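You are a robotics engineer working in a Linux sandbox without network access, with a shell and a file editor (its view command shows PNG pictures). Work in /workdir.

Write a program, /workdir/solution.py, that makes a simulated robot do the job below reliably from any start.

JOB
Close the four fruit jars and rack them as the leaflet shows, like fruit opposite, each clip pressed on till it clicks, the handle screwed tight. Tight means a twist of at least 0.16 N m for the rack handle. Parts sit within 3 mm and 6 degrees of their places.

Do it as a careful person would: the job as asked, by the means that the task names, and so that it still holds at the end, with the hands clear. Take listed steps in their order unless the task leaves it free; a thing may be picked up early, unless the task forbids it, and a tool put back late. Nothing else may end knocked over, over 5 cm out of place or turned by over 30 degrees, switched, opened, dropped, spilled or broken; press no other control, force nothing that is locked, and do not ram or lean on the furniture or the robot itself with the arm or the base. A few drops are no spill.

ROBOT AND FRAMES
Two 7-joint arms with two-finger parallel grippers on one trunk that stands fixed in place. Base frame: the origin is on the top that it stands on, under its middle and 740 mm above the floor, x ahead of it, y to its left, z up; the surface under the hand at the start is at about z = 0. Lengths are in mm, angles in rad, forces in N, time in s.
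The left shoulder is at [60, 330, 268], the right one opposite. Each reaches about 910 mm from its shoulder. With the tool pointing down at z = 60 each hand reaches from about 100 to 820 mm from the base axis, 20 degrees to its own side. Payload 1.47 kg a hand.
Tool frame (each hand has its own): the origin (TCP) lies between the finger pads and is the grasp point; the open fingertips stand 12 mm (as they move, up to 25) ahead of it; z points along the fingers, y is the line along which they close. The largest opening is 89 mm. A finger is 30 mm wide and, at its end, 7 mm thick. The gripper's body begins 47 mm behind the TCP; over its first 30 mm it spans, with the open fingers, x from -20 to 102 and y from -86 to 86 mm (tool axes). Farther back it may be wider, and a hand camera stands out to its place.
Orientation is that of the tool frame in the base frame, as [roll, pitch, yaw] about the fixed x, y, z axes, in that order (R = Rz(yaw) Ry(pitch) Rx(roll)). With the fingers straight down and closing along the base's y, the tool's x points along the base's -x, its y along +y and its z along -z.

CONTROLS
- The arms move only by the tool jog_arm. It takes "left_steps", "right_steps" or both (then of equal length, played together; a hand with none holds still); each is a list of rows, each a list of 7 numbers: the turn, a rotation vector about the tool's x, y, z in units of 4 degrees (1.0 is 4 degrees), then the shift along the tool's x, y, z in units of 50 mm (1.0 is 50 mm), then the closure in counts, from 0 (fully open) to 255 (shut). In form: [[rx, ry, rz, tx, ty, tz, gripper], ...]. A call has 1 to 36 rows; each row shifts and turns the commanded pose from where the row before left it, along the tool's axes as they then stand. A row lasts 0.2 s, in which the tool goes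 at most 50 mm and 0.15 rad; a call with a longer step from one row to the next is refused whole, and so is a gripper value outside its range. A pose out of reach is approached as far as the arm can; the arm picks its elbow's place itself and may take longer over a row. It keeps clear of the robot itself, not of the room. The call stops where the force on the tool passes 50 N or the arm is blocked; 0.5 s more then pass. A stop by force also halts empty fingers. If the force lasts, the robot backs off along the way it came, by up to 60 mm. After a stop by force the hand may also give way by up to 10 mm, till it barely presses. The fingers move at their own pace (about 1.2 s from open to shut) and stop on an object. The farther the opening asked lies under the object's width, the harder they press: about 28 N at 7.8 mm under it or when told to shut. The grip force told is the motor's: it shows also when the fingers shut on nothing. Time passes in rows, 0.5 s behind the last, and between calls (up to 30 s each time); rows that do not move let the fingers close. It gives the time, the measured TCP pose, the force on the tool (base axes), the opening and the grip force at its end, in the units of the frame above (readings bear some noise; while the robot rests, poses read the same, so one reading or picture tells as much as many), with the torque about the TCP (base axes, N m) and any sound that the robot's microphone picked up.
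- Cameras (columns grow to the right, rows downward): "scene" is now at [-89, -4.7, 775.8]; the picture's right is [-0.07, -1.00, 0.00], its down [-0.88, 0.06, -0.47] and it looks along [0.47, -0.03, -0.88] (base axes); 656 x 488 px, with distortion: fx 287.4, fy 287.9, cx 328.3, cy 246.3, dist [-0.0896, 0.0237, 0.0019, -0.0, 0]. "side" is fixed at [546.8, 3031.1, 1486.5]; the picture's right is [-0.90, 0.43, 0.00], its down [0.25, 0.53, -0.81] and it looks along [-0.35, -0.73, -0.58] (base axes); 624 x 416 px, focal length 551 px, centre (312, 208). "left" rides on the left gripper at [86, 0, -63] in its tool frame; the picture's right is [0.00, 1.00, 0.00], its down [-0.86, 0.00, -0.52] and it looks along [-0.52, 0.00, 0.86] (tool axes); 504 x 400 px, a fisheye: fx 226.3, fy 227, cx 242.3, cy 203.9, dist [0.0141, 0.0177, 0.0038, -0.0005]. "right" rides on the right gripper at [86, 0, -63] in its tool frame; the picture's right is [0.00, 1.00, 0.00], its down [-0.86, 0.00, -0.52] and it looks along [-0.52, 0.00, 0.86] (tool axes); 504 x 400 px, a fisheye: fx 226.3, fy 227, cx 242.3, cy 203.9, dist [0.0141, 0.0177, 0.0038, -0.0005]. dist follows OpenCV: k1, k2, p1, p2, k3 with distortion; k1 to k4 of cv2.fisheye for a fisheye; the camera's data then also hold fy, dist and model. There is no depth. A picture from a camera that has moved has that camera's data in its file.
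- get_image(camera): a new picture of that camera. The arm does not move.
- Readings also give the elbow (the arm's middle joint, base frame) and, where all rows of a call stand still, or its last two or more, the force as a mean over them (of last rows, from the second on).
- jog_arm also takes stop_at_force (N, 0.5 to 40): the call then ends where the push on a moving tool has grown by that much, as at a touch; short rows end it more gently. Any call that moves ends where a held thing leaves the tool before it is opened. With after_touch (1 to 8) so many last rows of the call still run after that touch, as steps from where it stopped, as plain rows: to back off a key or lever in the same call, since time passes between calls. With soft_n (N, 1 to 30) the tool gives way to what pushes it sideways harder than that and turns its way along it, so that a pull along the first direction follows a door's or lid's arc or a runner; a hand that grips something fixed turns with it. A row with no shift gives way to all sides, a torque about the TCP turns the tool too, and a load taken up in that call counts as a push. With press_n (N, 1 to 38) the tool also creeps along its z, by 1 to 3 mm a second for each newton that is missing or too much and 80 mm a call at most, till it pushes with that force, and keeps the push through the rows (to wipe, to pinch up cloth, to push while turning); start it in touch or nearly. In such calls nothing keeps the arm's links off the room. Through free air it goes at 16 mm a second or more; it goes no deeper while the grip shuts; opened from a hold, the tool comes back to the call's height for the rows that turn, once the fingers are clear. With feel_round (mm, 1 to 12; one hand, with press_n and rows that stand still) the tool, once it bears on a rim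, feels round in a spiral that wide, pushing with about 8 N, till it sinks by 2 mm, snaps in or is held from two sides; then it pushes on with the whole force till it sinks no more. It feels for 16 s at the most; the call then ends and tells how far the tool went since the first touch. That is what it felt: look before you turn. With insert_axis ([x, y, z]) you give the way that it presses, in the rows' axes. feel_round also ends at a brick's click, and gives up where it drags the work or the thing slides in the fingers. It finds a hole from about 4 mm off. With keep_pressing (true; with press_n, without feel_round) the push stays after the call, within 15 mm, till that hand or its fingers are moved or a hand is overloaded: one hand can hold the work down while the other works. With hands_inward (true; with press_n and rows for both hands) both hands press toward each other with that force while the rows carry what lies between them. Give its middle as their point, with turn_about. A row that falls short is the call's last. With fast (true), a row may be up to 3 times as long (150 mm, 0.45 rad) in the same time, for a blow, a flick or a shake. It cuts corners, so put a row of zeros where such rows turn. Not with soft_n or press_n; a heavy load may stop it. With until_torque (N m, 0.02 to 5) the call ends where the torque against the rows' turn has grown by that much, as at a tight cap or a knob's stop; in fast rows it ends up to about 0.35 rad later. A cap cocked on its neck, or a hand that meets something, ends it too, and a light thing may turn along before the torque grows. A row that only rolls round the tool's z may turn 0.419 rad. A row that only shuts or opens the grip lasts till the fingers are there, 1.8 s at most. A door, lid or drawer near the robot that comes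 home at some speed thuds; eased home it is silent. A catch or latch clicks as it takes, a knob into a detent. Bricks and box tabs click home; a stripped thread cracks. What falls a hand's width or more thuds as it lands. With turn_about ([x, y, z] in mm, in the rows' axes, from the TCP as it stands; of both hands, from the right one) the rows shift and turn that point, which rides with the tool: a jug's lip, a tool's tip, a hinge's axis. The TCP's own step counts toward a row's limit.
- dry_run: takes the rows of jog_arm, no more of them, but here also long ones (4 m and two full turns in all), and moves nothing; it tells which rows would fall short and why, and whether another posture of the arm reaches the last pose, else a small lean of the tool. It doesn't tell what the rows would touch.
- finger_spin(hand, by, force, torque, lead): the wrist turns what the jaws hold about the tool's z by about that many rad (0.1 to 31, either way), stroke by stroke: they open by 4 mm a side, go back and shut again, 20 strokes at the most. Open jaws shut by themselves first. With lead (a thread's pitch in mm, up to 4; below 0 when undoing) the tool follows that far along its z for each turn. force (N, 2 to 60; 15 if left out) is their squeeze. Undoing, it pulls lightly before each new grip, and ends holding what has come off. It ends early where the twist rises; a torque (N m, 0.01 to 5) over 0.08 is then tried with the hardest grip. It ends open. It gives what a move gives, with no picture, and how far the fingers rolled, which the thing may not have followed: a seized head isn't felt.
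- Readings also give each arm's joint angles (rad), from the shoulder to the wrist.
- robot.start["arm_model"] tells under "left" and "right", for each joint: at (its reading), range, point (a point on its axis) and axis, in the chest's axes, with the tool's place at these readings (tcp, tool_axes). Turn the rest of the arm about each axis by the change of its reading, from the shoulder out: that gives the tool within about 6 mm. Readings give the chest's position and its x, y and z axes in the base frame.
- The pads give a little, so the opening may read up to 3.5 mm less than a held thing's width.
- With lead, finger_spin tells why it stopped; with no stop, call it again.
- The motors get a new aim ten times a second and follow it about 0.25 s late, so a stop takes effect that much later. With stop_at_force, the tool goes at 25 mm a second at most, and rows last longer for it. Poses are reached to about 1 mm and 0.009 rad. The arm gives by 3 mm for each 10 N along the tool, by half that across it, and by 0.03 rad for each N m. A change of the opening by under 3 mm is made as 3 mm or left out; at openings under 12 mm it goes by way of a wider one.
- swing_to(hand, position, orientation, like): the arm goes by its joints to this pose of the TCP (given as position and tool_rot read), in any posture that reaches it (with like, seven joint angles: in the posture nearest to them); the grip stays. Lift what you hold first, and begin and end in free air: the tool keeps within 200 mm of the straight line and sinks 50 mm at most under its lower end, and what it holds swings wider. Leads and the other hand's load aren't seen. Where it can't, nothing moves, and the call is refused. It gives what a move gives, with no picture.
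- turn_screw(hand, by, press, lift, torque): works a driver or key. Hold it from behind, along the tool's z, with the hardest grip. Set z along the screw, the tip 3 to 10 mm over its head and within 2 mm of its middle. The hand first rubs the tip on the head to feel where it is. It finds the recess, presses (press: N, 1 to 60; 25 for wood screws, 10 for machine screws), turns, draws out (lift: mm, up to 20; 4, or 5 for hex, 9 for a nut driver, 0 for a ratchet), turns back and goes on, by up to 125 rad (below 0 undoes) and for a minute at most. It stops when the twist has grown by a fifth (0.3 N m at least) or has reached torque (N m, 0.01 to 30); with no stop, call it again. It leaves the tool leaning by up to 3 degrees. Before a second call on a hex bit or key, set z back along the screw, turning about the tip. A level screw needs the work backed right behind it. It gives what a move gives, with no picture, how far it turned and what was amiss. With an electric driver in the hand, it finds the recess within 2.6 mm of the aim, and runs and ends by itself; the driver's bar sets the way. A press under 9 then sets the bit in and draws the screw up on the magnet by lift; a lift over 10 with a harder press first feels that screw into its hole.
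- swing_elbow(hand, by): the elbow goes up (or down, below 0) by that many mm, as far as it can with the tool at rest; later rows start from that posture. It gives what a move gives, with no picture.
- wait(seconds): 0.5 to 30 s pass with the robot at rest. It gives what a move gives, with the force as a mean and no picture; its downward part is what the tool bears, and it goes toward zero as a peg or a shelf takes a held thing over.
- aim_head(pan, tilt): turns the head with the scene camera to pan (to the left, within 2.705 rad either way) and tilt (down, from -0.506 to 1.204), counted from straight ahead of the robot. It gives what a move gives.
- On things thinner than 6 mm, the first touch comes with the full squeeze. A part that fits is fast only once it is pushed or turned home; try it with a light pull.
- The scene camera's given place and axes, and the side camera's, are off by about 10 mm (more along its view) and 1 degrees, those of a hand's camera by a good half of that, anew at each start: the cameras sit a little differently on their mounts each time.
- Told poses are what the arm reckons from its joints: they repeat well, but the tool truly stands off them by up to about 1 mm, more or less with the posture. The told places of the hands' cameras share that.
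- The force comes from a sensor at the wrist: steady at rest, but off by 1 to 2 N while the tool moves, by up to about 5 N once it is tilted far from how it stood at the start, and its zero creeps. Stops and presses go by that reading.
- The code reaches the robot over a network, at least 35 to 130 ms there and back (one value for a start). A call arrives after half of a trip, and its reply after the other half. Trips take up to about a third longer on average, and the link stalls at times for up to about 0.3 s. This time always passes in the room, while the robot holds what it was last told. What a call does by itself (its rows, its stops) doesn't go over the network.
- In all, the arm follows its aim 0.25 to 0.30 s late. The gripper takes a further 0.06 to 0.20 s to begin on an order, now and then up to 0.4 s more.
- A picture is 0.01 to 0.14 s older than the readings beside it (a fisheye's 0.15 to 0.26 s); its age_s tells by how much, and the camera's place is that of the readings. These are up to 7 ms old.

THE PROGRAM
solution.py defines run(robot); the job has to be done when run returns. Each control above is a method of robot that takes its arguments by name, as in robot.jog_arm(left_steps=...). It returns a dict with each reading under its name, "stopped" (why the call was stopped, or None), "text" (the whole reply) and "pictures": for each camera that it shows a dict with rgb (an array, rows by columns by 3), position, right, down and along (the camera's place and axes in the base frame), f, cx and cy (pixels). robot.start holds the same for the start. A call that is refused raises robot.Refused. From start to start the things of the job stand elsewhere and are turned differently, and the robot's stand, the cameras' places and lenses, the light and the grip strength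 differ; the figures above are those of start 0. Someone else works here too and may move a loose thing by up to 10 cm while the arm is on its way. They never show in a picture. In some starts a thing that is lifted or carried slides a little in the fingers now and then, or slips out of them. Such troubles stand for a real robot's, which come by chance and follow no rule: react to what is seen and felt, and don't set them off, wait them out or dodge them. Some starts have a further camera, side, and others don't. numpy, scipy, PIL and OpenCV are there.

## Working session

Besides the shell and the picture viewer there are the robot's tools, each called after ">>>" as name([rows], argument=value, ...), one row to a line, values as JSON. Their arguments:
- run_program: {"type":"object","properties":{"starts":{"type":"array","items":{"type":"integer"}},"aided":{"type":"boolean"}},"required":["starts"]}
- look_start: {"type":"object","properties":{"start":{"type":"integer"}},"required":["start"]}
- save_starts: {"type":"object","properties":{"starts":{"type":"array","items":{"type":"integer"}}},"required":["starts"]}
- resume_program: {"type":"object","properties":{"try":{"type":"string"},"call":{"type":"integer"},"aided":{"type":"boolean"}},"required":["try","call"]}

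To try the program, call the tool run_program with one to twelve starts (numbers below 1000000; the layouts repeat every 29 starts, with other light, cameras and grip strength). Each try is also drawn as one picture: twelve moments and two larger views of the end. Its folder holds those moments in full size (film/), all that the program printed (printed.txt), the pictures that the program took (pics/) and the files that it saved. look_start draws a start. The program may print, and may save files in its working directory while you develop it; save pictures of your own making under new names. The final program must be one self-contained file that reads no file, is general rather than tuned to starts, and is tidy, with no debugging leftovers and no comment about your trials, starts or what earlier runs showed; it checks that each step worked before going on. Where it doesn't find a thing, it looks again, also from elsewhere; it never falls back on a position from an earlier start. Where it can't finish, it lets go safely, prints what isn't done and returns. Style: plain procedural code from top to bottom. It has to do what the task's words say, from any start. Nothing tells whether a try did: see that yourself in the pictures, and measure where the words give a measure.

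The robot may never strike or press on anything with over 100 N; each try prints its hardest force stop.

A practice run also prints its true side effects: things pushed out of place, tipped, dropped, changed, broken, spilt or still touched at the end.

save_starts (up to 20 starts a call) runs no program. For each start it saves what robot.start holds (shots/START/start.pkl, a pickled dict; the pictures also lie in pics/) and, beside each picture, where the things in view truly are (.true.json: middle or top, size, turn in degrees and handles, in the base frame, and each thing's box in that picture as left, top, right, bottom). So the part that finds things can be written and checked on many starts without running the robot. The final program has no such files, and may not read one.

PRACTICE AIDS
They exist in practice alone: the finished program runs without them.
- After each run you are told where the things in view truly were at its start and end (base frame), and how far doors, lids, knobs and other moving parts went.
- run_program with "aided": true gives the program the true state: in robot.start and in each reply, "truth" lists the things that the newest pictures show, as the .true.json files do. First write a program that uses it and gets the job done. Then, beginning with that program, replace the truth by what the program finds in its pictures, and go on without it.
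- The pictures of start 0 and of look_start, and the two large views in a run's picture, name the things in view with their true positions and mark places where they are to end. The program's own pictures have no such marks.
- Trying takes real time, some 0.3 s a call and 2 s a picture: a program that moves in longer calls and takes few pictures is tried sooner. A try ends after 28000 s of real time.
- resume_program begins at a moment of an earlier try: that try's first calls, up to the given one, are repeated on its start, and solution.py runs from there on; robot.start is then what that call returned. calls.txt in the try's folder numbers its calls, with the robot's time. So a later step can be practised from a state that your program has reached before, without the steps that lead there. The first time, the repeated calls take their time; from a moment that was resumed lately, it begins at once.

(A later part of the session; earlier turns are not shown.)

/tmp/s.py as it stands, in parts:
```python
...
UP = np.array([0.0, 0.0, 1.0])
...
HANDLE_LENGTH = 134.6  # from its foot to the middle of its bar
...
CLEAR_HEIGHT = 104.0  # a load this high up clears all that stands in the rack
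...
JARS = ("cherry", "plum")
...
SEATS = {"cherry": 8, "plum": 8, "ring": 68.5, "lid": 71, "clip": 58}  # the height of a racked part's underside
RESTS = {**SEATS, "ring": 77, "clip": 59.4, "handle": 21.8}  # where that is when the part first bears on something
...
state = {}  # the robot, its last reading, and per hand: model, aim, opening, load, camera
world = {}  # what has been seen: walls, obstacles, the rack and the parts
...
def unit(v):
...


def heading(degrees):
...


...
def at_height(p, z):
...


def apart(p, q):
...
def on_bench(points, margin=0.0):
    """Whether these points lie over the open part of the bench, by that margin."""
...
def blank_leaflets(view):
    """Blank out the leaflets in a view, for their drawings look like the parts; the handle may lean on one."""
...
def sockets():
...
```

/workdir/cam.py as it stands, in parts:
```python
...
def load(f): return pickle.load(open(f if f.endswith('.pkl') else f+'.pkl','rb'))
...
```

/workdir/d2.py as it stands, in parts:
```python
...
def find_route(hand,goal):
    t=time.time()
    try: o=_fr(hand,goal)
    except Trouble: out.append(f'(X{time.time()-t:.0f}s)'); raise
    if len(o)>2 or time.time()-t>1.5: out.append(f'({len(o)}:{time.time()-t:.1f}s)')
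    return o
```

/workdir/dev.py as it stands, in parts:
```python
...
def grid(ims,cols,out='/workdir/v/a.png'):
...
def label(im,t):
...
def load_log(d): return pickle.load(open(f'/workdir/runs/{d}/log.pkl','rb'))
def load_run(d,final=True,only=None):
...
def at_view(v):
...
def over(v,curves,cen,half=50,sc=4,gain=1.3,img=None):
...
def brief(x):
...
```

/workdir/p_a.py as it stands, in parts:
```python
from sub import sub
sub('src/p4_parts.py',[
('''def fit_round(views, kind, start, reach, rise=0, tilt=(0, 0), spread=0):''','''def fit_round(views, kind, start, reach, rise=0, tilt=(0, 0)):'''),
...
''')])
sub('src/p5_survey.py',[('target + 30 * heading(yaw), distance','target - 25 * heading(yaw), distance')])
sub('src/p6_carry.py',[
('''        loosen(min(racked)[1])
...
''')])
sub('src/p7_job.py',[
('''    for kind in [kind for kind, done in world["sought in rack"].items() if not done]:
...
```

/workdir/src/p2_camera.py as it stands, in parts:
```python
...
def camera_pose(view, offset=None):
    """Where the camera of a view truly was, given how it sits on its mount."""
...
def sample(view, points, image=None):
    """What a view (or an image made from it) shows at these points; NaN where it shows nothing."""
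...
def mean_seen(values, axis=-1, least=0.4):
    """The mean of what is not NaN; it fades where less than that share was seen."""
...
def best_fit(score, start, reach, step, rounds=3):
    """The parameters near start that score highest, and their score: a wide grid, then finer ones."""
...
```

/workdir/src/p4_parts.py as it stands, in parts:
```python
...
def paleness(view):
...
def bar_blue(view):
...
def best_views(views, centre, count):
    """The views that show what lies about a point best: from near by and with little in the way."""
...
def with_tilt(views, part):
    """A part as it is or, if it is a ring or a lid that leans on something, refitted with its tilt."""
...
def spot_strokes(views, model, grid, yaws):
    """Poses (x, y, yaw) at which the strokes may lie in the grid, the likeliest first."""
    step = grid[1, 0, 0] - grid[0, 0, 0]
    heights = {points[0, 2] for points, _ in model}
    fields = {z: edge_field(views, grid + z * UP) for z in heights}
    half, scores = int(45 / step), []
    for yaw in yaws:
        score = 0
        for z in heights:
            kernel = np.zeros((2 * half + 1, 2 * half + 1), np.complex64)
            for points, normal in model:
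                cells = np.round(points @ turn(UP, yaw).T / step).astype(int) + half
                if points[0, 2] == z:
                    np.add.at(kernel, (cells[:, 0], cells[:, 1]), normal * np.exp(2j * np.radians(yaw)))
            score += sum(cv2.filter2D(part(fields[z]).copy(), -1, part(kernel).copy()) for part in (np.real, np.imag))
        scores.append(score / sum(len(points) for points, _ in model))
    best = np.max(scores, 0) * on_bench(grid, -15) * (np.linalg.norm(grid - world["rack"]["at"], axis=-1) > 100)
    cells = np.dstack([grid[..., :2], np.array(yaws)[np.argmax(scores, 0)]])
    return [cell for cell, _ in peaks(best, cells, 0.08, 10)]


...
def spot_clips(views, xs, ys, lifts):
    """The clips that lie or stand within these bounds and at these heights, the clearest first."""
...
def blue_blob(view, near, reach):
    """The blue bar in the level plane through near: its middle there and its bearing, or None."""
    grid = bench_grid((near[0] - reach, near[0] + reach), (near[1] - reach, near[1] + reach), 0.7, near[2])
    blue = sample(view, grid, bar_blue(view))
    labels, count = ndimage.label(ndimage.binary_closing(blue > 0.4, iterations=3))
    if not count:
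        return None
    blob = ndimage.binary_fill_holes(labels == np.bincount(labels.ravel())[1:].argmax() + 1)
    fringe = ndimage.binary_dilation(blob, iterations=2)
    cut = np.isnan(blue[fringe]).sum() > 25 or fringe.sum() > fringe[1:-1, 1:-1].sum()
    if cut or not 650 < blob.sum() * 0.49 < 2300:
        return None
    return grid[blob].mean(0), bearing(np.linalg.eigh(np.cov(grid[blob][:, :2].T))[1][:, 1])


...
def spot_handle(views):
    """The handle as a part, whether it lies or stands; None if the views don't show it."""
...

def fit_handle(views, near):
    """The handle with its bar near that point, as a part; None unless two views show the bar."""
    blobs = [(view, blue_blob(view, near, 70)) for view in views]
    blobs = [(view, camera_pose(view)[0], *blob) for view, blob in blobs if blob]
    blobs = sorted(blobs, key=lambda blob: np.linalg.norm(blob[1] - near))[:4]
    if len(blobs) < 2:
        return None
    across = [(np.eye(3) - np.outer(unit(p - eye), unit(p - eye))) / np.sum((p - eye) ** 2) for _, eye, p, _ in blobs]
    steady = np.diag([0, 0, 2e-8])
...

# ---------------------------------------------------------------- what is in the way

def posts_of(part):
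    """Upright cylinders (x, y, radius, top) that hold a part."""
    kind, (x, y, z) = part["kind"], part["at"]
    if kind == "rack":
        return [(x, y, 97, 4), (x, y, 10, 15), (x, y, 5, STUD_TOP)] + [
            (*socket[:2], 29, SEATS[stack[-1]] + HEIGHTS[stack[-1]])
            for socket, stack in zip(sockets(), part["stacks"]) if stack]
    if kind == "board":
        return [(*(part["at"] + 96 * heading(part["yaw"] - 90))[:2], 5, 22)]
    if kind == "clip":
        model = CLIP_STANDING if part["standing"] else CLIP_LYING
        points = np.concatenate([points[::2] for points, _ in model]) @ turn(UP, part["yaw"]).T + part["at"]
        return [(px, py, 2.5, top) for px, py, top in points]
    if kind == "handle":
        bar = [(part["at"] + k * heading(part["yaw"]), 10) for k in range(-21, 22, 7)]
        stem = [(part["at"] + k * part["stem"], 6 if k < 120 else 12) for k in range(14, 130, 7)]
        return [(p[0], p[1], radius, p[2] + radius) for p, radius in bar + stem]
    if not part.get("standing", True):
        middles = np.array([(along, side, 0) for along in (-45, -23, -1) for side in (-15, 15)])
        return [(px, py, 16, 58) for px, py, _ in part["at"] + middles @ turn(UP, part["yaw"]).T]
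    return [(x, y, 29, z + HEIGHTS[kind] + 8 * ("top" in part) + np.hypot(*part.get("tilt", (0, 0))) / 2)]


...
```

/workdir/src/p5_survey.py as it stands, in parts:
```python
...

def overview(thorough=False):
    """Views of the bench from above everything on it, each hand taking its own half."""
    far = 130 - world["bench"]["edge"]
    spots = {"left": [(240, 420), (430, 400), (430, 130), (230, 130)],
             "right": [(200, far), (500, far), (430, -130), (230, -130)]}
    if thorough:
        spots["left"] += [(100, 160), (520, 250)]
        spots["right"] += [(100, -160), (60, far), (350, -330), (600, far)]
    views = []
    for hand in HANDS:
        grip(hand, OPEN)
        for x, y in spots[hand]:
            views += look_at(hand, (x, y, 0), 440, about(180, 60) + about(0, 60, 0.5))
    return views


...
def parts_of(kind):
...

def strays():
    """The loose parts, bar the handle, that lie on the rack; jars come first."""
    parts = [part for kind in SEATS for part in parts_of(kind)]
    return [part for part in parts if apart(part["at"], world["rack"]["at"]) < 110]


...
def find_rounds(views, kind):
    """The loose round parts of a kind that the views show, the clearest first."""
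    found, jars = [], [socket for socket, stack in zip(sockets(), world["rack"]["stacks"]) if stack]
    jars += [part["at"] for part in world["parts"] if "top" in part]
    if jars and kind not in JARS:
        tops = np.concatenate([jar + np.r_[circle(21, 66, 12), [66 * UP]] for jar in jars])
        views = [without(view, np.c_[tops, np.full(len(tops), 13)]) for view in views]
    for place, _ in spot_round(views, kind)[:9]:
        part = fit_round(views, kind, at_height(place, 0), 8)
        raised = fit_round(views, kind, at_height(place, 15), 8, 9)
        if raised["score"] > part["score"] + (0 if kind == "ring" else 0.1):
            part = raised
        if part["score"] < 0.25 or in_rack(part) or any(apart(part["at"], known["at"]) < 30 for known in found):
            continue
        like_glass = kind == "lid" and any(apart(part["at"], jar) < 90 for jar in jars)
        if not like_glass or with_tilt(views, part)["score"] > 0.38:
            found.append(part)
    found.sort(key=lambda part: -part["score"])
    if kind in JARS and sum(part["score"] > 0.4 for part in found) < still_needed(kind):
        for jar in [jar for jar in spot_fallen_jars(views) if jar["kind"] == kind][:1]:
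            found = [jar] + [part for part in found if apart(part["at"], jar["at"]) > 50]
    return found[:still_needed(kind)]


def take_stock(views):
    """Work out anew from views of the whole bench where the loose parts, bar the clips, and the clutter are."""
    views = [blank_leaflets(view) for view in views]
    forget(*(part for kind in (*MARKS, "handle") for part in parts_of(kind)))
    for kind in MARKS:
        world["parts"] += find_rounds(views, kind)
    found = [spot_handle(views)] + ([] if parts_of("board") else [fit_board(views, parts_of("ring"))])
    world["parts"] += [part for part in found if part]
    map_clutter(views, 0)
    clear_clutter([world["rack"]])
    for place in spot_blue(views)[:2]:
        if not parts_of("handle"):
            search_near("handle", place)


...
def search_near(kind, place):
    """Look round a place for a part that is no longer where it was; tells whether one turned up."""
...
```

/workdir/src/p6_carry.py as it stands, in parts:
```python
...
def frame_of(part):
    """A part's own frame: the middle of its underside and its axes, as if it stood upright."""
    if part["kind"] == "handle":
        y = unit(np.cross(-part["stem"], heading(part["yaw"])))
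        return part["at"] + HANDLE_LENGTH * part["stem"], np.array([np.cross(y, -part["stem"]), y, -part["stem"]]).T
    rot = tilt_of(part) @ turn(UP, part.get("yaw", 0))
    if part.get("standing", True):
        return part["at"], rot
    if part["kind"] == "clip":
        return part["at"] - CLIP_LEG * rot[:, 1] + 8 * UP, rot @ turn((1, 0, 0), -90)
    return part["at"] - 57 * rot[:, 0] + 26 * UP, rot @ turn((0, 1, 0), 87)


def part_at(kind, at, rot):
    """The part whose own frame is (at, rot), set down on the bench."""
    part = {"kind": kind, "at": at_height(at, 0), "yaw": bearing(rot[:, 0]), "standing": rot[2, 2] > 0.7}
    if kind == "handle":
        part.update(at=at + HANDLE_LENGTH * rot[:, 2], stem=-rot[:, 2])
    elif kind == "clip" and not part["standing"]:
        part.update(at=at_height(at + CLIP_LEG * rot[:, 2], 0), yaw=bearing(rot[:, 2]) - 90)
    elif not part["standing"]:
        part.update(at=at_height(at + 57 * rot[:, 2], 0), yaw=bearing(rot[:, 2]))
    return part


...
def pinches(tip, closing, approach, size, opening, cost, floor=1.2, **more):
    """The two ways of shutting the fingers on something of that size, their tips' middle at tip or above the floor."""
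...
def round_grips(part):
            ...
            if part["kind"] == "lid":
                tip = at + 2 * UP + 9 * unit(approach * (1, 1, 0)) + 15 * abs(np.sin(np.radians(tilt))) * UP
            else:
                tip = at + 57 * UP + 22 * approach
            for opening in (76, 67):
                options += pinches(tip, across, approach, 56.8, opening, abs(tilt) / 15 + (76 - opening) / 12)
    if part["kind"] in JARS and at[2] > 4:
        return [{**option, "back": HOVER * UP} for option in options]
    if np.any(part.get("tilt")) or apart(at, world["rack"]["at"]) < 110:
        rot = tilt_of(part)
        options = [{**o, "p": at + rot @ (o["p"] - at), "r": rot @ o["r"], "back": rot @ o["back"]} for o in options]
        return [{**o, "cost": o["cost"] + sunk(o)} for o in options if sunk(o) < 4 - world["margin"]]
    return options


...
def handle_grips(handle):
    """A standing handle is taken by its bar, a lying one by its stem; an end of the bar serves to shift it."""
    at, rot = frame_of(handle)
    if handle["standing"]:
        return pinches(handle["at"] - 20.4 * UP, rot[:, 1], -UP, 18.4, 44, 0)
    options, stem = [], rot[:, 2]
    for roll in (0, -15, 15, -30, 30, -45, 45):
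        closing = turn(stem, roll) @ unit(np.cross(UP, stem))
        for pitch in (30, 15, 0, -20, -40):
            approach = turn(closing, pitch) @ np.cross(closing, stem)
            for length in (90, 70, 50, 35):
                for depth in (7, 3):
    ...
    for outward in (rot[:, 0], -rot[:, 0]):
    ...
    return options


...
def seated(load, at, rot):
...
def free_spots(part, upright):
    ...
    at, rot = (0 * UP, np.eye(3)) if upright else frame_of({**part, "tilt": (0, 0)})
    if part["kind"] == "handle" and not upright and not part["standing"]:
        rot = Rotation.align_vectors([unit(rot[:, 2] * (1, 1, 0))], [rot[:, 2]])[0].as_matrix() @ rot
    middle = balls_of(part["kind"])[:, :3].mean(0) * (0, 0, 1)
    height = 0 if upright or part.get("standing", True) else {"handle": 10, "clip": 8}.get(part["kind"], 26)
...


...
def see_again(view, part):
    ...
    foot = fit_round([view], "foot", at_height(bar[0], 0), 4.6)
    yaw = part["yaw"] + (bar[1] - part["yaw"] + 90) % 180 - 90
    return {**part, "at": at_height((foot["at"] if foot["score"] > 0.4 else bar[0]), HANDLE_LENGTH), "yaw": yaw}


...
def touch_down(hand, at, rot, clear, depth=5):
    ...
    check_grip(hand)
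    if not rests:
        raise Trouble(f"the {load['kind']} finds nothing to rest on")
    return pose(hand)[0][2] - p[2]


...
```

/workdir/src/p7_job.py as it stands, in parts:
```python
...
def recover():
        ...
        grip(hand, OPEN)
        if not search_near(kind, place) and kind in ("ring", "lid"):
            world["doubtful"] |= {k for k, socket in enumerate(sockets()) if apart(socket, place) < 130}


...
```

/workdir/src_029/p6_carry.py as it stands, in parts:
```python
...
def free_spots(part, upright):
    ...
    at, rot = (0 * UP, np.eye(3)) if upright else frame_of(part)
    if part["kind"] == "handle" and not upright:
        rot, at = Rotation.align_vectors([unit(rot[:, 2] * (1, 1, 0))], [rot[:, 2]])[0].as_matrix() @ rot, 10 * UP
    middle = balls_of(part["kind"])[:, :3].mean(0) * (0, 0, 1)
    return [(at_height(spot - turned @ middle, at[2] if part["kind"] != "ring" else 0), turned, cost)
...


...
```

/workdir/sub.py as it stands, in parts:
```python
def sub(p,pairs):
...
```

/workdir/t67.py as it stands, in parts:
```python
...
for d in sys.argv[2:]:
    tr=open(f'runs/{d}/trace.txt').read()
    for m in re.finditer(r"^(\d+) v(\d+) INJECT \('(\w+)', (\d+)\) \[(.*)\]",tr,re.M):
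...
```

View /workdir/v/a.png

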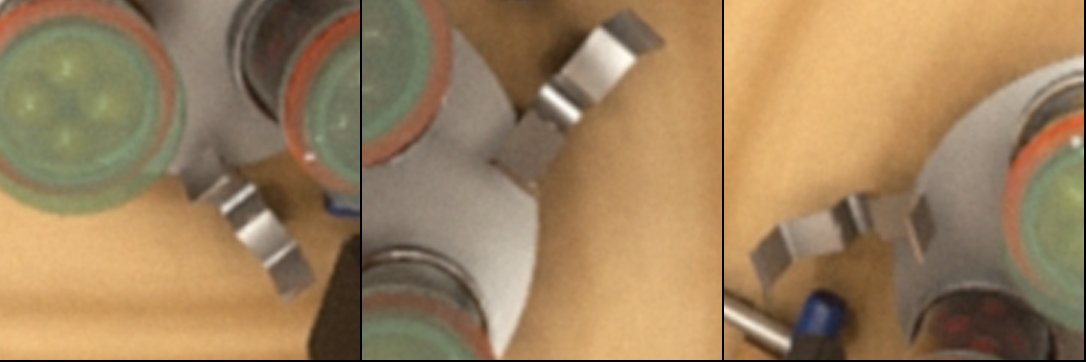

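```bash
cd /workdir && python - <<'E'
from sub import sub
sub('src/p4_parts.py',[
('''    if cut or not 650 < blob.sum() * 0.49 < 2300:''','''    if cut or not 230 < blob.sum() * 0.49 < 2300:'''),
('''    best = np.max(scores, 0) * on_bench(grid, -15) * (np.linalg.norm(grid - world["rack"]["at"], axis=-1) > 100)
''','''    off_sockets = np.linalg.norm(grid[:, :, None] - sockets(), axis=-1).min(-1) > 38
    best = np.max(scores, 0) * on_bench(grid, -15) * off_sockets
'''),
])
s=open('src/p4_parts.py').read()
a=s.index('def fit_handle('); b=s.index('# ---------------------------------------------------------------- what is in the way')
s=s[:a]+'''def fit_stem(views, bar, yaw, spread):
    """The way from the bar to the foot, within spread degrees of square to that bearing, and a score for it."""
    lengths = np.arange(14, HANDLE_LENGTH - 1, 2.5)
    radii = np.where(lengths > HANDLE_LENGTH - 14, 10.5, 5)[:, None]

    def ways(angles):
        yaws, pitches = np.radians(angles.T)
        return np.c_[np.cos(yaws) * np.cos(pitches), np.sin(yaws) * np.cos(pitches), np.sin(pitches)]

    def score(angles):
        stems = ways(angles)[:, None]
        line, total = bar + lengths[:, None] * stems, 0
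        for view in views:
            sides, pale = unit(np.cross(stems, camera_pose(view)[0] - line)), paleness(view)
            for sign in (-1, 1):
                inner, outer = (sample(view, line + sign * sides * (radii + k), pale) for k in (-1.6, 1.6))
                total += mean_seen(np.clip(inner - outer, -0.5, 1))
        return total / (2 * len(views)) - (line[:, -1, 2] < 10)

    fits = [best_fit(score, (yaw + side, -bar[2] / 2.6), (spread, 39), (1.5, 1.5)) for side in (-90, 90)]
    best, fit = max(fits, key=lambda fit: fit[1])
    return ways(best[None])[0], fit


def fit_handle(views, near):
    """The handle with its bar near that point, as a part; None unless two views show the bar."""
    blobs = [(view, blue_blob(view, near, 70)) for view in views]
    blobs = [(view, camera_pose(view)[0], *blob) for view, blob in blobs if blob]
    blobs = sorted(blobs, key=lambda blob: np.linalg.norm(blob[1] - near))[:4]
    if len(blobs) < 2:
        return None
    across = [(np.eye(3) - np.outer(unit(p - eye), unit(p - eye))) / np.sum((p - eye) ** 2) for _, eye, p, _ in blobs]
    steady = np.diag([0, 0, 2e-8])
    bar = np.linalg.solve(sum(across) + steady, sum(a @ blob[1] for a, blob in zip(across, blobs)) + steady @ near)
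    bar[2], views, yaw = max(bar[2], 9), [blob[0] for blob in blobs], blobs[0][3]
    level, on_end = (np.mean([sample(view, bar + np.outer(range(-26, 27, 4), axis), bar_blue(view)) > 0.4
                              for view in views]) for axis in (heading(yaw), UP))
    if max(level, on_end) < 0.7:
        return None
    handle = {"kind": "handle", "at": bar, "axis": UP if bar[2] > 20 and on_end > level + 0.1 else heading(yaw)}
    off_stud = apart(bar, world["rack"]["at"])
    if bar[2] > HANDLE_LENGTH - 10 and not 12 < off_stud < 110:
        at = at_height(bar, HANDLE_LENGTH + RESTS["handle"] * (off_stud < 110))
        return {**handle, "at": at, "stem": -UP, "standing": True, "score": 1.0}
    stem, fit = fit_stem(views, bar, yaw, 90 if handle["axis"][2] or bar[2] > 100 else 12)
    return {**handle, "stem": stem, "standing": stem[2] < -0.7, "score": fit}


'''+s[b:]
s=s.replace('''bar = [(part["at"] + k * heading(part["yaw"]), 10) for k in range(-21, 22, 7)]''','''bar = [(part["at"] + k * part["axis"], 10) for k in range(-21, 22, 7)]''')
open('src/p4_parts.py','w').write(s)
sub('src/p5_survey.py',[
('''        like_glass = kind == "lid" and any(apart(part["at"], jar) < 90 for jar in jars)
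        if not like_glass or with_tilt(views, part)["score"] > 0.38:
''','''        if kind in JARS or part["score"] > 0.34 or with_tilt(views, part)["score"] > 0.34:
''')])
sub('src/p6_carry.py',[
('''np.cross(-part["stem"], heading(part["yaw"])))''','''np.cross(-part["stem"], part["axis"]))'''),
('''stem=-rot[:, 2])''','''stem=-rot[:, 2], axis=rot[:, 0])'''),
('''        return pinches(handle["at"] - 20.4 * UP, rot[:, 1], -UP, 18.4, 44, 0)
''','''        return pinches(handle["at"] + 20.4 * handle["stem"], rot[:, 1], handle["stem"], 18.4, 44, 0,
                       final=not over_rack(handle))
'''),
('''    if part["kind"] == "handle" and not upright and not part["standing"]:
        rot = Rotation.align_vectors([unit(rot[:, 2] * (1, 1, 0))], [rot[:, 2]])[0].as_matrix() @ rot
''','''    if part["kind"] == "handle" and not upright:
        rot = Rotation.align_vectors([UP if part["standing"] else rot[:, 2] * (1, 1, 0)], [rot[:, 2]])[0].as_matrix() @ rot
'''),
('''    if not part["standing"]:
        return part if apart(bar[0], part["at"]) < 4 else None
''','''    if not part["standing"] or over_rack(part):
        return part if apart(bar[0], part["at"]) < 4 else None
'''),
('''    yaw = part["yaw"] + (bar[1] - part["yaw"] + 90) % 180 - 90
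    return {**part, "at": at_height((foot["at"] if foot["score"] > 0.4 else bar[0]), HANDLE_LENGTH), "yaw": yaw}
''','''    return {**part, "at": at_height(foot["at"] if foot["score"] > 0.4 else bar[0], HANDLE_LENGTH),
            "axis": heading(bar[1]) * np.sign(heading(bar[1]) @ part["axis"])}
'''),
('''    if np.any(part.get("tilt")) or apart(at, world["rack"]["at"]) < 110:''','''    if np.any(part.get("tilt")) or over_rack(part):'''),
('''    if not rests:
        raise''','''    if not rests:
        state[hand]["load"] = seated(load, load["at"] + depth * UP @ r, load["rot"])
        raise'''),
])
sub('src/p5_survey.py',[
('''def strays():
    """The loose parts, bar the handle, that lie on the rack; jars come first."""
    parts = [part for kind in SEATS for part in parts_of(kind)]
    return [part for part in parts if apart(part["at"], world["rack"]["at"]) < 110]
''','''def over_rack(part):
    return apart(part["at"], world["rack"]["at"]) < 110


def strays():
    """The loose parts, bar the handle, that lie on the rack; jars come first."""
    return [part for kind in SEATS for part in parts_of(kind) if over_rack(part)]
''')])
sub('src/p7_job.py',[
('''        if not search_near(kind, place) and kind in ("ring", "lid"):
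''','''        may_be_on_jar = not search_near(kind, place) and kind in ("ring", "lid")
        if may_be_on_jar or place[2] > CLEAR_HEIGHT:
''')])
E
grep -n '"yaw"' src/p6_carry.py | head -20; cat > t68.py <<'E'
exec(open('dev.py').read())
import re
# handle fits: after injected drops and at first take_stock
for d in sys.argv[2:]:
    tr=open(f'runs/{d}/trace.txt').read()
    if sys.argv[1]=='inj':
        ns=[int(m[1]) for m in re.finditer(r"^\d+ v(\d+) search_near .*(?:handle|\[\]\))",tr[tr.find("INJECT ('handle"):] if "INJECT ('handle" in tr else '',re.M)]
        for n in ns[:1]+ns[-1:]:
            V=load_run(d,True,lambda k,e:n-3<=k<n and 'search_near' in e['tag'])
            if not V: continue
            at_view(V[-1]); t=time.time(); print(d,n,brief(spot_handle([blank_leaflets(v) for v in V])),f'{time.time()-t:.1f}s')
    else:
        V=load_run(d,True,lambda k,e:k<9 and 'overview' in e['tag']); L=load_log(d)
        c=pickle.loads(L['ck'][1]); old=[p for p in c['world']['parts'] if p['kind']=='handle']
        world['rack']=c['world']['rack']; h=spot_handle([blank_leaflets(v) for v in V])
        same=h and old and np.linalg.norm(h['at']-old[0]['at'])<2 and h['stem']@old[0]['stem']>0.998 and not h['axis'][2]
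        print(d,'same' if same else (brief(h),brief(old)))
E
python t68.py inj 040_start{99,100,102,103,104,106,107,108} | cut -c1-200
```

```text
14:    rot = tilt_of(part) @ turn(UP, part.get("yaw", 0))
24:    part = {"kind": kind, "at": at_height(at, 0), "yaw": bearing(rot[:, 0]), "standing": rot[2, 2] > 0.7}
63:        mouth, across = heading(part["yaw"]), heading(part["yaw"] + 90)
106:    along, legs = heading(clip["yaw"]), heading(clip["yaw"] - 90)
215:    return all_round(at, turn(UP, rack["yaw"] + 90), step=180 if kind == "clip" else 20)
300:        seen = fit_clip([view], (*part["at"][:2], part["yaw"]), part["standing"], 9, part["at"][2])
303:        seen = fit_fallen_jar([view], (*part["at"][:2], part["yaw"]), 9, 20)
040_start99 131 {handle [382.2 -303.2 156.4] axis=[-0.85 0.52 0.00] stem=[-0.00 -0.00 -1.00] standing=True score=1.00} 0.3s
040_start99 189 {handle [474.4 -114.6 46.4] axis=[0.00 0.00 1.00] stem=[-0.96 -0.02 -0.28] standing=False score=0.57} 0.9s
040_start100 109 {handle [354.4 -58.3 156.4] axis=[0.01 1.00 0.00] stem=[-0.00 -0.00 -1.00] standing=True score=1.00} 0.3s
040_start100 109 {handle [354.4 -58.3 156.4] axis=[0.01 1.00 0.00] stem=[-0.00 -0.00 -1.00] standing=True score=1.00} 0.3s
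040_start102 226 {handle [341.8 -200.1 156.4] axis=[-0.99 0.12 0.00] stem=[-0.00 -0.00 -1.00] standing=True score=1.00} 0.3s
040_start102 226 {handle [341.8 -200.1 156.4] axis=[-0.99 0.12 0.00] stem=[-0.00 -0.00 -1.00] standing=True score=1.00} 0.3s
040_start103 96 {handle [277.1 42.0 15.0] axis=[-0.89 0.46 0.00] stem=[-0.50 -0.85 0.18] standing=False score=0.19} 0.4s
040_start103 105 {handle [384.8 30.0 134.6] axis=[0.57 0.82 0.00] stem=[-0.00 -0.00 -1.00] standing=True score=1.00} 0.3s
040_start104 101 {handle [326.1 101.6 10.0] axis=[-1.00 -0.09 0.00] stem=[0.05 -0.92 0.40] standing=False score=0.28} 0.4s
040_start104 106 {handle [302.1 197.5 9.0] axis=[-0.98 0.20 0.00] stem=[-0.20 -0.98 0.01] standing=False score=0.64} 0.4s
040_start106 248 {handle [411.9 -205.2 137.1] axis=[-0.91 0.42 0.00] stem=[0.84 -0.26 -0.48] standing=False score=0.41} 1.0s
040_start106 300 {handle [313.2 -57.1 42.8] axis=[0.00 0.00 1.00] stem=[-0.92 -0.30 -0.25] standing=False score=0.58} 0.9s
040_start107 141 {handle [386.5 -210.7 156.4] axis=[0.36 0.93 0.00] stem=[-0.00 -0.00 -1.00] standing=True score=1.00} 0.3s
040_start107 141 {handle [386.5 -210.7 156.4] axis=[0.36 0.93 0.00] stem=[-0.00 -0.00 -1.00] standing=True score=1.00} 0.3s
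040_start108 110 {handle [447.0 -264.5 12.4] axis=[-0.49 0.87 0.00] stem=[-0.86 -0.45 0.24] standing=False score=0.24} 0.4s
040_start108 119 {handle [275.5 -138.2 9.4] axis=[0.23 0.97 0.00] stem=[0.97 -0.24 0.00] standing=False score=0.60} 0.4s
```

```bash
cd /workdir && ls runs | grep -E '^0(37|38|39|40)_' | xargs -P 4 -n 6 python t68.py first | cut -c1-260 | sort | awk '$2=="same"{n++;next}{print}END{print n,"same"}'
```

```text
037_start72 ('{handle [430.8 -518.8 9.4] axis=[0.28 0.96 0.00] stem=[-0.95 0.30 0.09] standing=False score=0.44}', '[{handle [432.5 -519.2 7.4] yaw=74.0 standing=False score=0.64 stem=[-0.96 0.28 0.01]}]')
037_start81 ('None', '[{handle [194.2 -339.4 15.4] yaw=69.7 standing=False score=0.55 stem=[0.95 -0.30 -0.05]}]')
038_start37 ('{handle [305.3 -409.8 10.8] axis=[0.31 0.95 0.00] stem=[0.95 -0.29 0.05] standing=False score=0.54}', '[{handle [304.7 -409.9 17.6] yaw=71.9 standing=False score=0.75 stem=[0.95 -0.29 -0.04]}]')
038_start44 ('None', '[]')
039_start85 ('{handle [406.7 -509.4 10.9] axis=[-0.83 0.56 0.00] stem=[0.53 0.85 0.00] standing=False score=0.62}', '[{handle [406.4 -509.9 9.0] yaw=145.9 standing=False score=0.68 stem=[0.53 0.85 0.01]}]')
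039_start86 ('{handle [224.7 -404.4 22.3] axis=[0.48 0.88 0.00] stem=[0.90 -0.43 0.02] standing=False score=0.47}', '[{handle [223.8 -404.1 17.8] yaw=61.5 standing=False score=0.48 stem=[0.90 -0.44 -0.02]}]')
039_start91 ('{handle [168.5 -369.7 11.4] axis=[-0.99 -0.12 0.00] stem=[0.15 -0.98 0.09] standing=False score=0.43}', '[{handle [169.7 -370.0 13.7] yaw=-173.1 standing=False score=0.69 stem=[0.16 -0.98 0.11]}]')
039_start96 ('{handle [443.4 -540.8 11.0] axis=[0.70 0.72 0.00] stem=[0.72 -0.69 -0.01] standing=False score=0.39}', '[{handle [444.4 -541.0 9.0] yaw=45.7 standing=False score=0.56 stem=[0.71 -0.70 0.01]}]')
040_start102 ('None', '[]')
040_start108 ('{handle [183.6 -388.4 14.4] axis=[-1.00 -0.02 0.00] stem=[0.04 -1.00 0.06] standing=False score=0.56}', '[{handle [183.5 -386.9 12.7] yaw=-179.0 standing=False score=0.59 stem=[0.05 -1.00 0.08]}]')
040_start98 ('{handle [247.2 -435.9 12.9] axis=[0.45 0.89 0.00] stem=[0.89 -0.47 -0.01] standing=False score=0.75}', '[{handle [247.7 -436.3 15.2] yaw=63.2 standing=False score=0.62 stem=[0.89 -0.46 -0.02]}]')
37 same
```

```bash
cd /workdir && python - <<'E'
from sub import sub
sub('src/p4_parts.py',[
('''    level, on_end = (np.mean([sample(view, bar + np.outer(range(-26, 27, 4), axis), bar_blue(view)) > 0.4
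                              for view in views]) for axis in (heading(yaw), UP))
    if max(level, on_end) < 0.7:
        return None
    handle = {"kind": "handle", "at": bar, "axis": UP if bar[2] > 20 and on_end > level + 0.1 else heading(yaw)}
''','''    level, on_end = (np.mean([sample(view, bar + np.outer(range(-26, 27, 4), axis), bar_blue(view)) > 0.4
                              for view in views]) for axis in (heading(yaw), UP))
    if max(level, on_end) < 0.6:
        return None
    handle = {"kind": "handle", "at": bar, "axis": heading(yaw)}
    if 20 < bar[2] < 60 and on_end > level + 0.1:
        bar[2], handle["axis"] = 31, UP
'''),
('''        for view in views:
            sides, pale = unit(np.cross(stems, camera_pose(view)[0] - line)), paleness(view)
            for sign in (-1, 1):
                inner, outer = (sample(view, line + sign * sides * (radii + k), pale) for k in (-1.6, 1.6))
''','''        for view in views:
            sides = unit(np.cross(stems, camera_pose(view)[0] - line))
            steel = paleness(view) - DARKW * view["colour"][..., 0]
            for sign in (-1, 1):
                inner, outer = (sample(view, line + sign * sides * (radii + k), steel) for k in (-1.6, 1.6))
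'''),
('''(line[:, -1, 2] < 10)''','''(line[:, -1, 2] < 10) - (line[:, -1, 2] > 45) * (bar[2] > 115)'''),
])
E
cat > t69.py <<'E'
exec(open('dev.py').read())
ims=[]
for d,n in (('040_start103',96),('040_start104',101),('040_start108',110),('040_start106',248),('040_start106',300),('040_start99',189),('040_start108',119),('037_start81',0)):
    V=load_run(d,True,lambda k,e:(n-3<=k<n and 'search_near' in e['tag']) if n else k<9 and 'overview' in e['tag'])
    if n: at_view(V[-1])
    V=[blank_leaflets(v) for v in V]; cur=[]
    for DARKW in (0,1,2):
        h=spot_handle(V); print(d,n,DARKW,h and (brief(h['at']),brief(h['stem']),brief(h['score'])))
        if h: cur.append(h['at']+np.outer(np.arange(10,135,8),h['stem']))
    if cur: ims.append(label(over(best_views(V,h['at'],3)[0],cur,h['at']+50*h['stem'],half=80,sc=1.8,gain=1.1),d))
grid(ims,4)
E
python t69.py
```

```text
040_start103 96 0 ('[277.1 42.0 15.0]', '[-0.50 -0.85 0.18]', '0.19')
040_start103 96 1 ('[277.1 42.0 15.0]', '[-0.40 -0.89 0.21]', '0.16')
040_start103 96 2 ('[277.1 42.0 15.0]', '[-0.38 -0.85 0.36]', '0.23')
040_start104 101 0 ('[326.1 101.6 10.0]', '[0.05 -0.92 0.40]', '0.28')
040_start104 101 1 ('[326.1 101.6 10.0]', '[0.08 -1.00 0.05]', '0.22')
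040_start104 101 2 ('[326.1 101.6 10.0]', '[0.08 -1.00 0.05]', '0.28')
040_start108 110 0 ('[447.0 -264.5 12.4]', '[-0.86 -0.45 0.24]', '0.24')
040_start108 110 1 ('[447.0 -264.5 12.4]', '[-0.89 -0.44 0.09]', '0.17')
040_start108 110 2 ('[447.0 -264.5 12.4]', '[-0.90 -0.42 0.07]', '0.13')
040_start106 248 0 ('[411.9 -205.2 137.1]', '[0.67 0.22 -0.71]', '0.28')
040_start106 248 1 ('[411.9 -205.2 137.1]', '[0.68 0.13 -0.72]', '0.27')
040_start106 248 2 ('[411.9 -205.2 137.1]', '[0.65 -0.30 -0.70]', '0.30')
040_start106 300 0 ('[313.2 -57.1 31.0]', '[-0.94 -0.31 -0.16]', '0.67')
040_start106 300 1 ('[313.2 -57.1 31.0]', '[-0.94 -0.31 -0.16]', '0.61')
040_start106 300 2 ('[313.2 -57.1 31.0]', '[-0.94 -0.31 -0.16]', '0.54')
040_start99 189 0 ('[474.4 -114.6 31.0]', '[-0.99 -0.01 -0.15]', '0.60')
040_start99 189 1 ('[474.4 -114.6 31.0]', '[-0.99 -0.03 -0.14]', '0.59')
040_start99 189 2 ('[474.4 -114.6 31.0]', '[-0.99 -0.03 -0.12]', '0.62')
040_start108 119 0 ('[275.5 -138.2 9.4]', '[0.97 -0.24 0.00]', '0.60')
040_start108 119 1 ('[275.5 -138.2 9.4]', '[0.97 -0.24 0.00]', '0.58')
040_start108 119 2 ('[275.5 -138.2 9.4]', '[0.97 -0.24 0.00]', '0.56')
037_start81 0 0 None
037_start81 0 1 None
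037_start81 0 2 None
```

View /workdir/v/a.png

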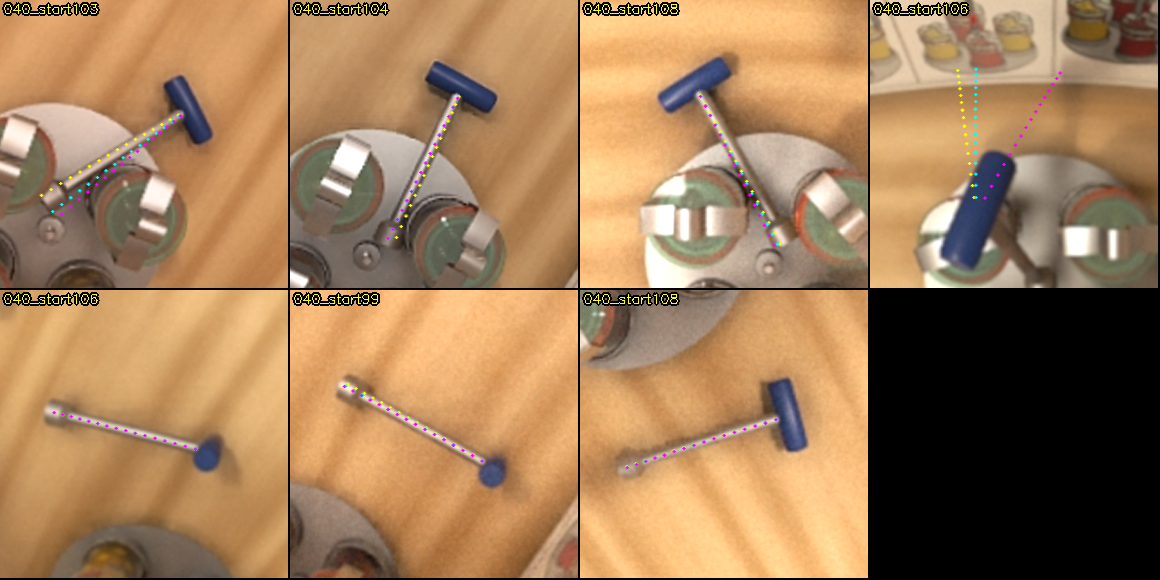

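```bash
cd /workdir && python - <<'E'
from sub import sub
sub('src/p4_parts.py',[
('''            sides = unit(np.cross(stems, camera_pose(view)[0] - line))
            steel = paleness(view) - DARKW * view["colour"][..., 0]
''','''            sides, pale = unit(np.cross(stems, camera_pose(view)[0] - line)), paleness(view)
'''),
('''(radii + k), steel)''','''(radii + k), pale)'''),
(''' - (line[:, -1, 2] > 45) * (bar[2] > 115)''',''),
('''-bar[2] / 2.6), (spread, 39)''','''-bar[2] / 3), (spread, 36)'''),
('''    off_stud = apart(bar, world["rack"]["at"])
    if bar[2] > HANDLE_LENGTH - 10 and not 12 < off_stud < 110:
        at = at_height(bar, HANDLE_LENGTH + RESTS["handle"] * (off_stud < 110))
        return {**handle, "at": at, "stem": -UP, "standing": True, "score": 1.0}
    stem, fit = fit_stem(views, bar, yaw, 90 if handle["axis"][2] or bar[2] > 100 else 12)
    return {**handle, "stem": stem, "standing": stem[2] < -0.7, "score": fit}
''','''    if bar[2] < HANDLE_LENGTH - 10:
        stem, fit = fit_stem(views, bar, yaw, 90 if handle["axis"][2] else 12)
        return {**handle, "stem": stem, "standing": False, "score": fit}
    if over_rack(handle):
        foot = at_height(world["rack"]["at"], RESTS["handle"])
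    else:
        foot, bar[2] = at_height(bar, 0), HANDLE_LENGTH
    return {**handle, "stem": unit(foot - bar), "standing": True, "score": 1.0}
''')])
E
python t68.py inj 040_start{99,100,106} | cut -c1-200; grep -E 'search_near|take_stock' runs/037_start81/trace.txt | head -2 | grep -o '^[0-9]* v[0-9]* [a-z_]* \|{handle[^}]*}'
```

```text
040_start99 131 {handle [382.2 -303.2 158.4] axis=[-0.85 0.52 0.00] stem=[0.00 -0.01 -1.00] standing=True score=1.00} 0.3s
040_start99 189 {handle [474.4 -114.6 31.0] axis=[0.00 0.00 1.00] stem=[-0.99 -0.01 -0.15] standing=False score=0.60} 1.0s
040_start100 109 {handle [354.4 -58.3 158.1] axis=[0.01 1.00 0.00] stem=[0.00 -0.00 -1.00] standing=True score=1.00} 0.3s
040_start100 109 {handle [354.4 -58.3 158.1] axis=[0.01 1.00 0.00] stem=[0.00 -0.00 -1.00] standing=True score=1.00} 0.3s
040_start106 248 {handle [411.9 -205.2 137.1] axis=[-0.91 0.42 0.00] stem=[-0.49 -0.22 -0.84] standing=True score=1.00} 0.3s
040_start106 300 {handle [313.2 -57.1 31.0] axis=[0.00 0.00 1.00] stem=[-0.94 -0.31 -0.16] standing=False score=0.67} 0.9s
102 v20 take_stock 
{handle [194.2 -339.4 15.4] yaw: 69.75 np.False_ s0.55}
1094 v88 search_near 
{handle [191.6 -335.9 3.4] yaw: 71.02 np.False_ s0.63}
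```

```bash
cd /workdir && grep -E 'search_near|take_stock|RETRY' runs/040_start102/trace.txt | awk '$1>1400 || $1<200' | sed 's/take_stock.*\({handle[^}]*}\).*/take_stock \1/; s/take_stock \[{rack.*/take_stock -/' | cut -c1-150 | head -30; python - <<'E'
exec(open('dev.py').read())
import re
tr=open('runs/040_start102/trace.txt').read()
ns=[int(m[1]) for m in re.finditer(r"^\d+ v(\d+) search_near \(\[6",tr,re.M)]
ims=[]
L=load_log('040_start102')
V=load_run('040_start102',True,lambda k,e:any(n-3<=k<n for n in (ns[0],ns[2],ns[-1])) and 'search_near' in e['tag'])
for v in V:
    b=blue_blob(blank_leaflets(v),np.array([636,-358,10.]),70); print(v['n'],brief(v['place']),b and brief(b))
    ims.append(label(over(v,[],(636,-358,10),half=60,sc=2.2,gain=1.1),v['n']))
grid(ims,4); print(world['bench'])
E
```

```text
145 v22 search_near ([639.0 -358.0 10.0] []) [1.3s]
168 v24 search_near ([636.0 -361.0 25.0] []) [1.5s]
168 v24 take_stock -
1507 v113 search_near ([642.0 -355.0 10.0] []) [1.1s]
1530 v115 search_near ([639.0 -361.0 25.0] []) [1.7s]
1530 v115 take_stock -
1627 v131 search_near ([642.0 -358.0 10.0] []) [1.0s]
1651 v133 search_near ([636.0 -361.0 25.0] []) [1.9s]
1651 v133 take_stock -
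1651 RETRY no handle is to be seen
1718 v143 search_near ([642.0 -358.0 10.0] []) [1.2s]
1741 v145 search_near ([639.0 -361.0 25.0] []) [1.8s]
1741 v145 take_stock -
1840 v161 search_near ([639.0 -358.0 10.0] []) [1.2s]
1864 v163 search_near ([636.0 -358.0 25.0] []) [1.9s]
1864 v163 take_stock -
1864 RETRY no handle is to be seen
1932 v173 search_near ([636.0 -355.0 10.0] []) [1.7s]
1957 v175 search_near ([636.0 -361.0 25.0] []) [2.2s]
1957 v175 take_stock -
2056 v191 search_near ([639.0 -358.0 10.0] []) [1.5s]
2079 v193 search_near ([636.0 -361.0 25.0] []) [2.0s]
2079 v193 take_stock -
2079 RETRY no handle is to be seen
2147 v203 search_near ([639.0 -358.0 10.0] []) [1.4s]
2170 v205 search_near ([636.0 -361.0 25.0] []) [1.9s]
2170 v205 take_stock -
2246 v219 take_stock {handle [638.7 -356.2 13.2] yaw: 160.53 np.False_ s0.64}
2377 RETRY the handle has slipped out of the fingers
2396 v226 search_near ([341.6 -201.1 107.2] [{handle [341.8 -200.1 134.6] yaw: 173.15 np.True_ s1.0}]) [1.1s]
20 [539.3 -452.1 310.7] [[637.4 -359.5 10.0] 161.0]
21 [371.7 -243.6 189.8] None
111 [524.0 -560.1 253.2] [[636.6 -357.6 10.0] 161.3]
112 [375.3 -241.5 188.9] None
202 [372.2 -243.4 189.5] None
203 [537.5 -455.6 310.3] [[636.7 -357.5 10.0] 160.8]
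204 [424.7 -266.2 252.7] [[637.1 -360.3 10.0] 164.6]
{'side': array([ 6.123234e-17, -1.000000e+00,  0.000000e+00]), 'edge': np.float64(634.0), 'ahead': array([ 0.9998477 , -0.01745241,  0.        ]), 'foot': np.float64(495.0), 'leaflets': [(np.float64(-312.0), np.float64(564.0))]}
```

View /workdir/v/a.png

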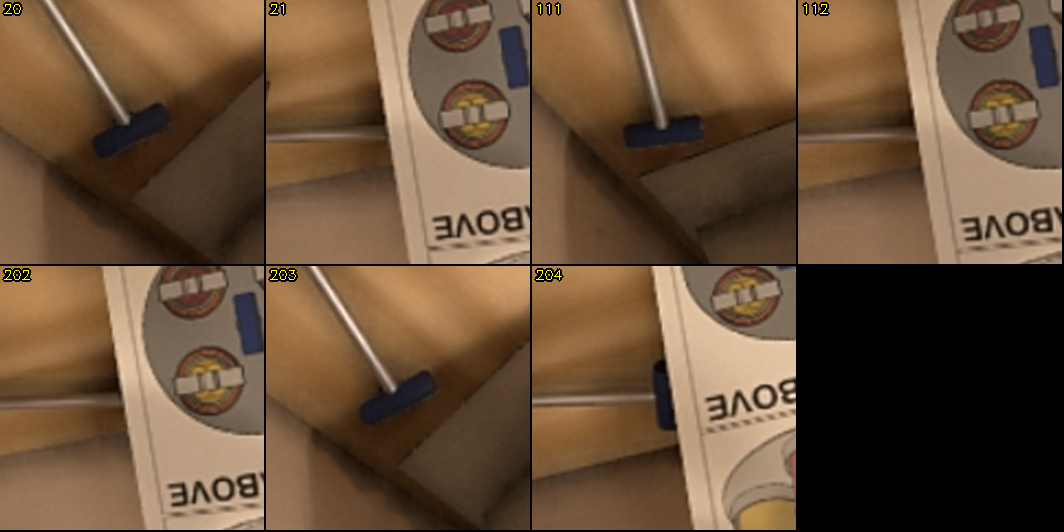

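```bash
cd /workdir && python - <<'E'
from sub import sub
sub('src/p4_parts.py',[
('''as a part; None unless two views show the bar."""''','''as a part; None if too few views show the bar."""'''),
('''    if len(blobs) < 2:
''','''    if len(blobs) < (1 if near[2] < 20 else 2):
'''),
('''"standing": False, "score": fit}
    if over_rack''','''"standing": False, "score": fit - 0.25 * (len(views) == 1)}
    if over_rack'''),
])
E
cat > t70.py <<'E'
exec(open('dev.py').read())
import re
for d in ('040_start102','038_start44','036_start44'):
    tr=open(f'runs/{d}/trace.txt').read()
    for n in [int(m[1]) for m in re.finditer(r"^\d+ v(\d+) search_near \(\[6",tr,re.M)][:3]:
        V=load_run(d,True,lambda k,e:n-2<=k<n and 'search_near' in e['tag']); print(d,n,len(V),brief(spot_handle([blank_leaflets(v) for v in V])))
E
python t70.py | cut -c1-170; ls runs | grep -E '^0(37|38|39|40)_' | xargs -P 4 -n 6 python t68.py first | cut -c1-230 | sort | awk '$2=="same"{n++;next}/None|\[\]|start81/{print}END{print n,"same"}'
cat > t71.py <<'E'
exec(open('dev.py').read())
# phantoms of clips on the empty rack in the first clip survey
for d in sys.argv[1:]:
    L=load_log(d); c=pickle.loads(L['ck'][1]); V=load_run(d,True,lambda k,e:k<40 and 'survey/search_for/survey_clips' in e['tag'])
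    world['rack']=c['world']['rack']; R=world['rack']['at']
    cl=spot_clips([blank_leaflets(v) for v in V],(R[0]-130,R[0]+130),(R[1]-130,R[1]+130),(0,8))
    print(d,[round(k['score'],2) for k in cl if apart(k['at'],R)<110][:2],end='; ')
E
ls runs | grep -E '^0(38|40)_' | xargs -P 4 -n 6 python t71.py
```

```text
040_start102 22 2 {handle [637.4 -359.5 10.0] axis=[-0.95 0.33 0.00] stem=[-0.41 -0.87 0.27] standing=False score=0.36}
040_start102 24 2 {handle [635.0 -358.2 15.9] axis=[-0.95 0.32 0.00] stem=[-0.35 -0.94 0.01] standing=False score=0.63}
040_start102 113 2 {handle [636.6 -357.6 10.0] axis=[-0.95 0.32 0.00] stem=[-0.35 -0.94 0.02] standing=False score=0.41}
038_start44 22 2 {handle [635.4 -359.3 11.5] axis=[-0.95 0.31 0.00] stem=[-0.33 -0.94 0.04] standing=False score=0.68}
038_start44 24 2 {handle [636.5 -359.0 11.2] axis=[-0.95 0.32 0.00] stem=[-0.34 -0.94 0.04] standing=False score=0.68}
038_start44 94 2 {handle [636.4 -359.2 10.0] axis=[-0.95 0.30 0.00] stem=[-0.33 -0.94 0.06] standing=False score=0.50}
036_start44 214 2 {handle [637.0 -357.8 9.0] axis=[-0.95 0.31 0.00] stem=[-0.33 -0.94 0.05] standing=False score=0.71}
036_start44 316 2 {handle [637.2 -357.7 9.0] axis=[-0.94 0.33 0.00] stem=[-0.34 -0.94 0.05] standing=False score=0.73}
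036_start44 350 2 {handle [637.5 -357.2 9.0] axis=[-0.96 0.29 0.00] stem=[-0.33 -0.94 0.04] standing=False score=0.73}
037_start81 ('{handle [192.3 -335.7 10.0] axis=[0.28 0.96 0.00] stem=[0.89 -0.42 0.20] standing=False score=0.34}', '[{handle [194.2 -339.4 15.4] yaw=69.7 standing=False score=0.55 stem=[0.95 -0.30 -0.05]}]')
038_start44 ('{handle [637.0 -357.6 10.0] axis=[-0.95 0.30 0.00] stem=[-0.31 -0.95 0.07] standing=False score=0.45}', '[]')
040_start102 ('{handle [637.7 -356.4 10.0] axis=[-0.94 0.33 0.00] stem=[-0.35 -0.92 0.20] standing=False score=0.36}', '[]')
37 same
040_start100 [0.16, 0.15]; 040_start101 [0.15, 0.15]; 040_start102 [0.13, 0.13]; 040_start103 [0.14, 0.13]; 040_start104 [0.14, 0.14]; 040_start105 [0.16, 0.14]; 038_start30 [0.15, 0.15]; 038_start31 [0.13, 0.12]; 038_start32 [0.14, 0.14]; 038_start33 [0.14, 0.13]; 038_start36 [0.23, 0.22]; 038_start37 [0.14, 0.13]; 038_start44 [0.13, 0.12]; 038_start72 [0.18, 0.14]; 038_start77 [0.18, 0.18]; 038_start80 [0.16, 0.13]; 038_start82 [0.14, 0.12]; 038_start84 [0.19, 0.16]; 040_start106 [0.18, 0.16]; 040_start107 [0.17, 0.13]; 040_start108 [0.11, 0.11]; 040_start97 [0.13, 0.12]; 040_start98 [0.17, 0.15]; 040_start99 [0.15, 0.12]; 
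```

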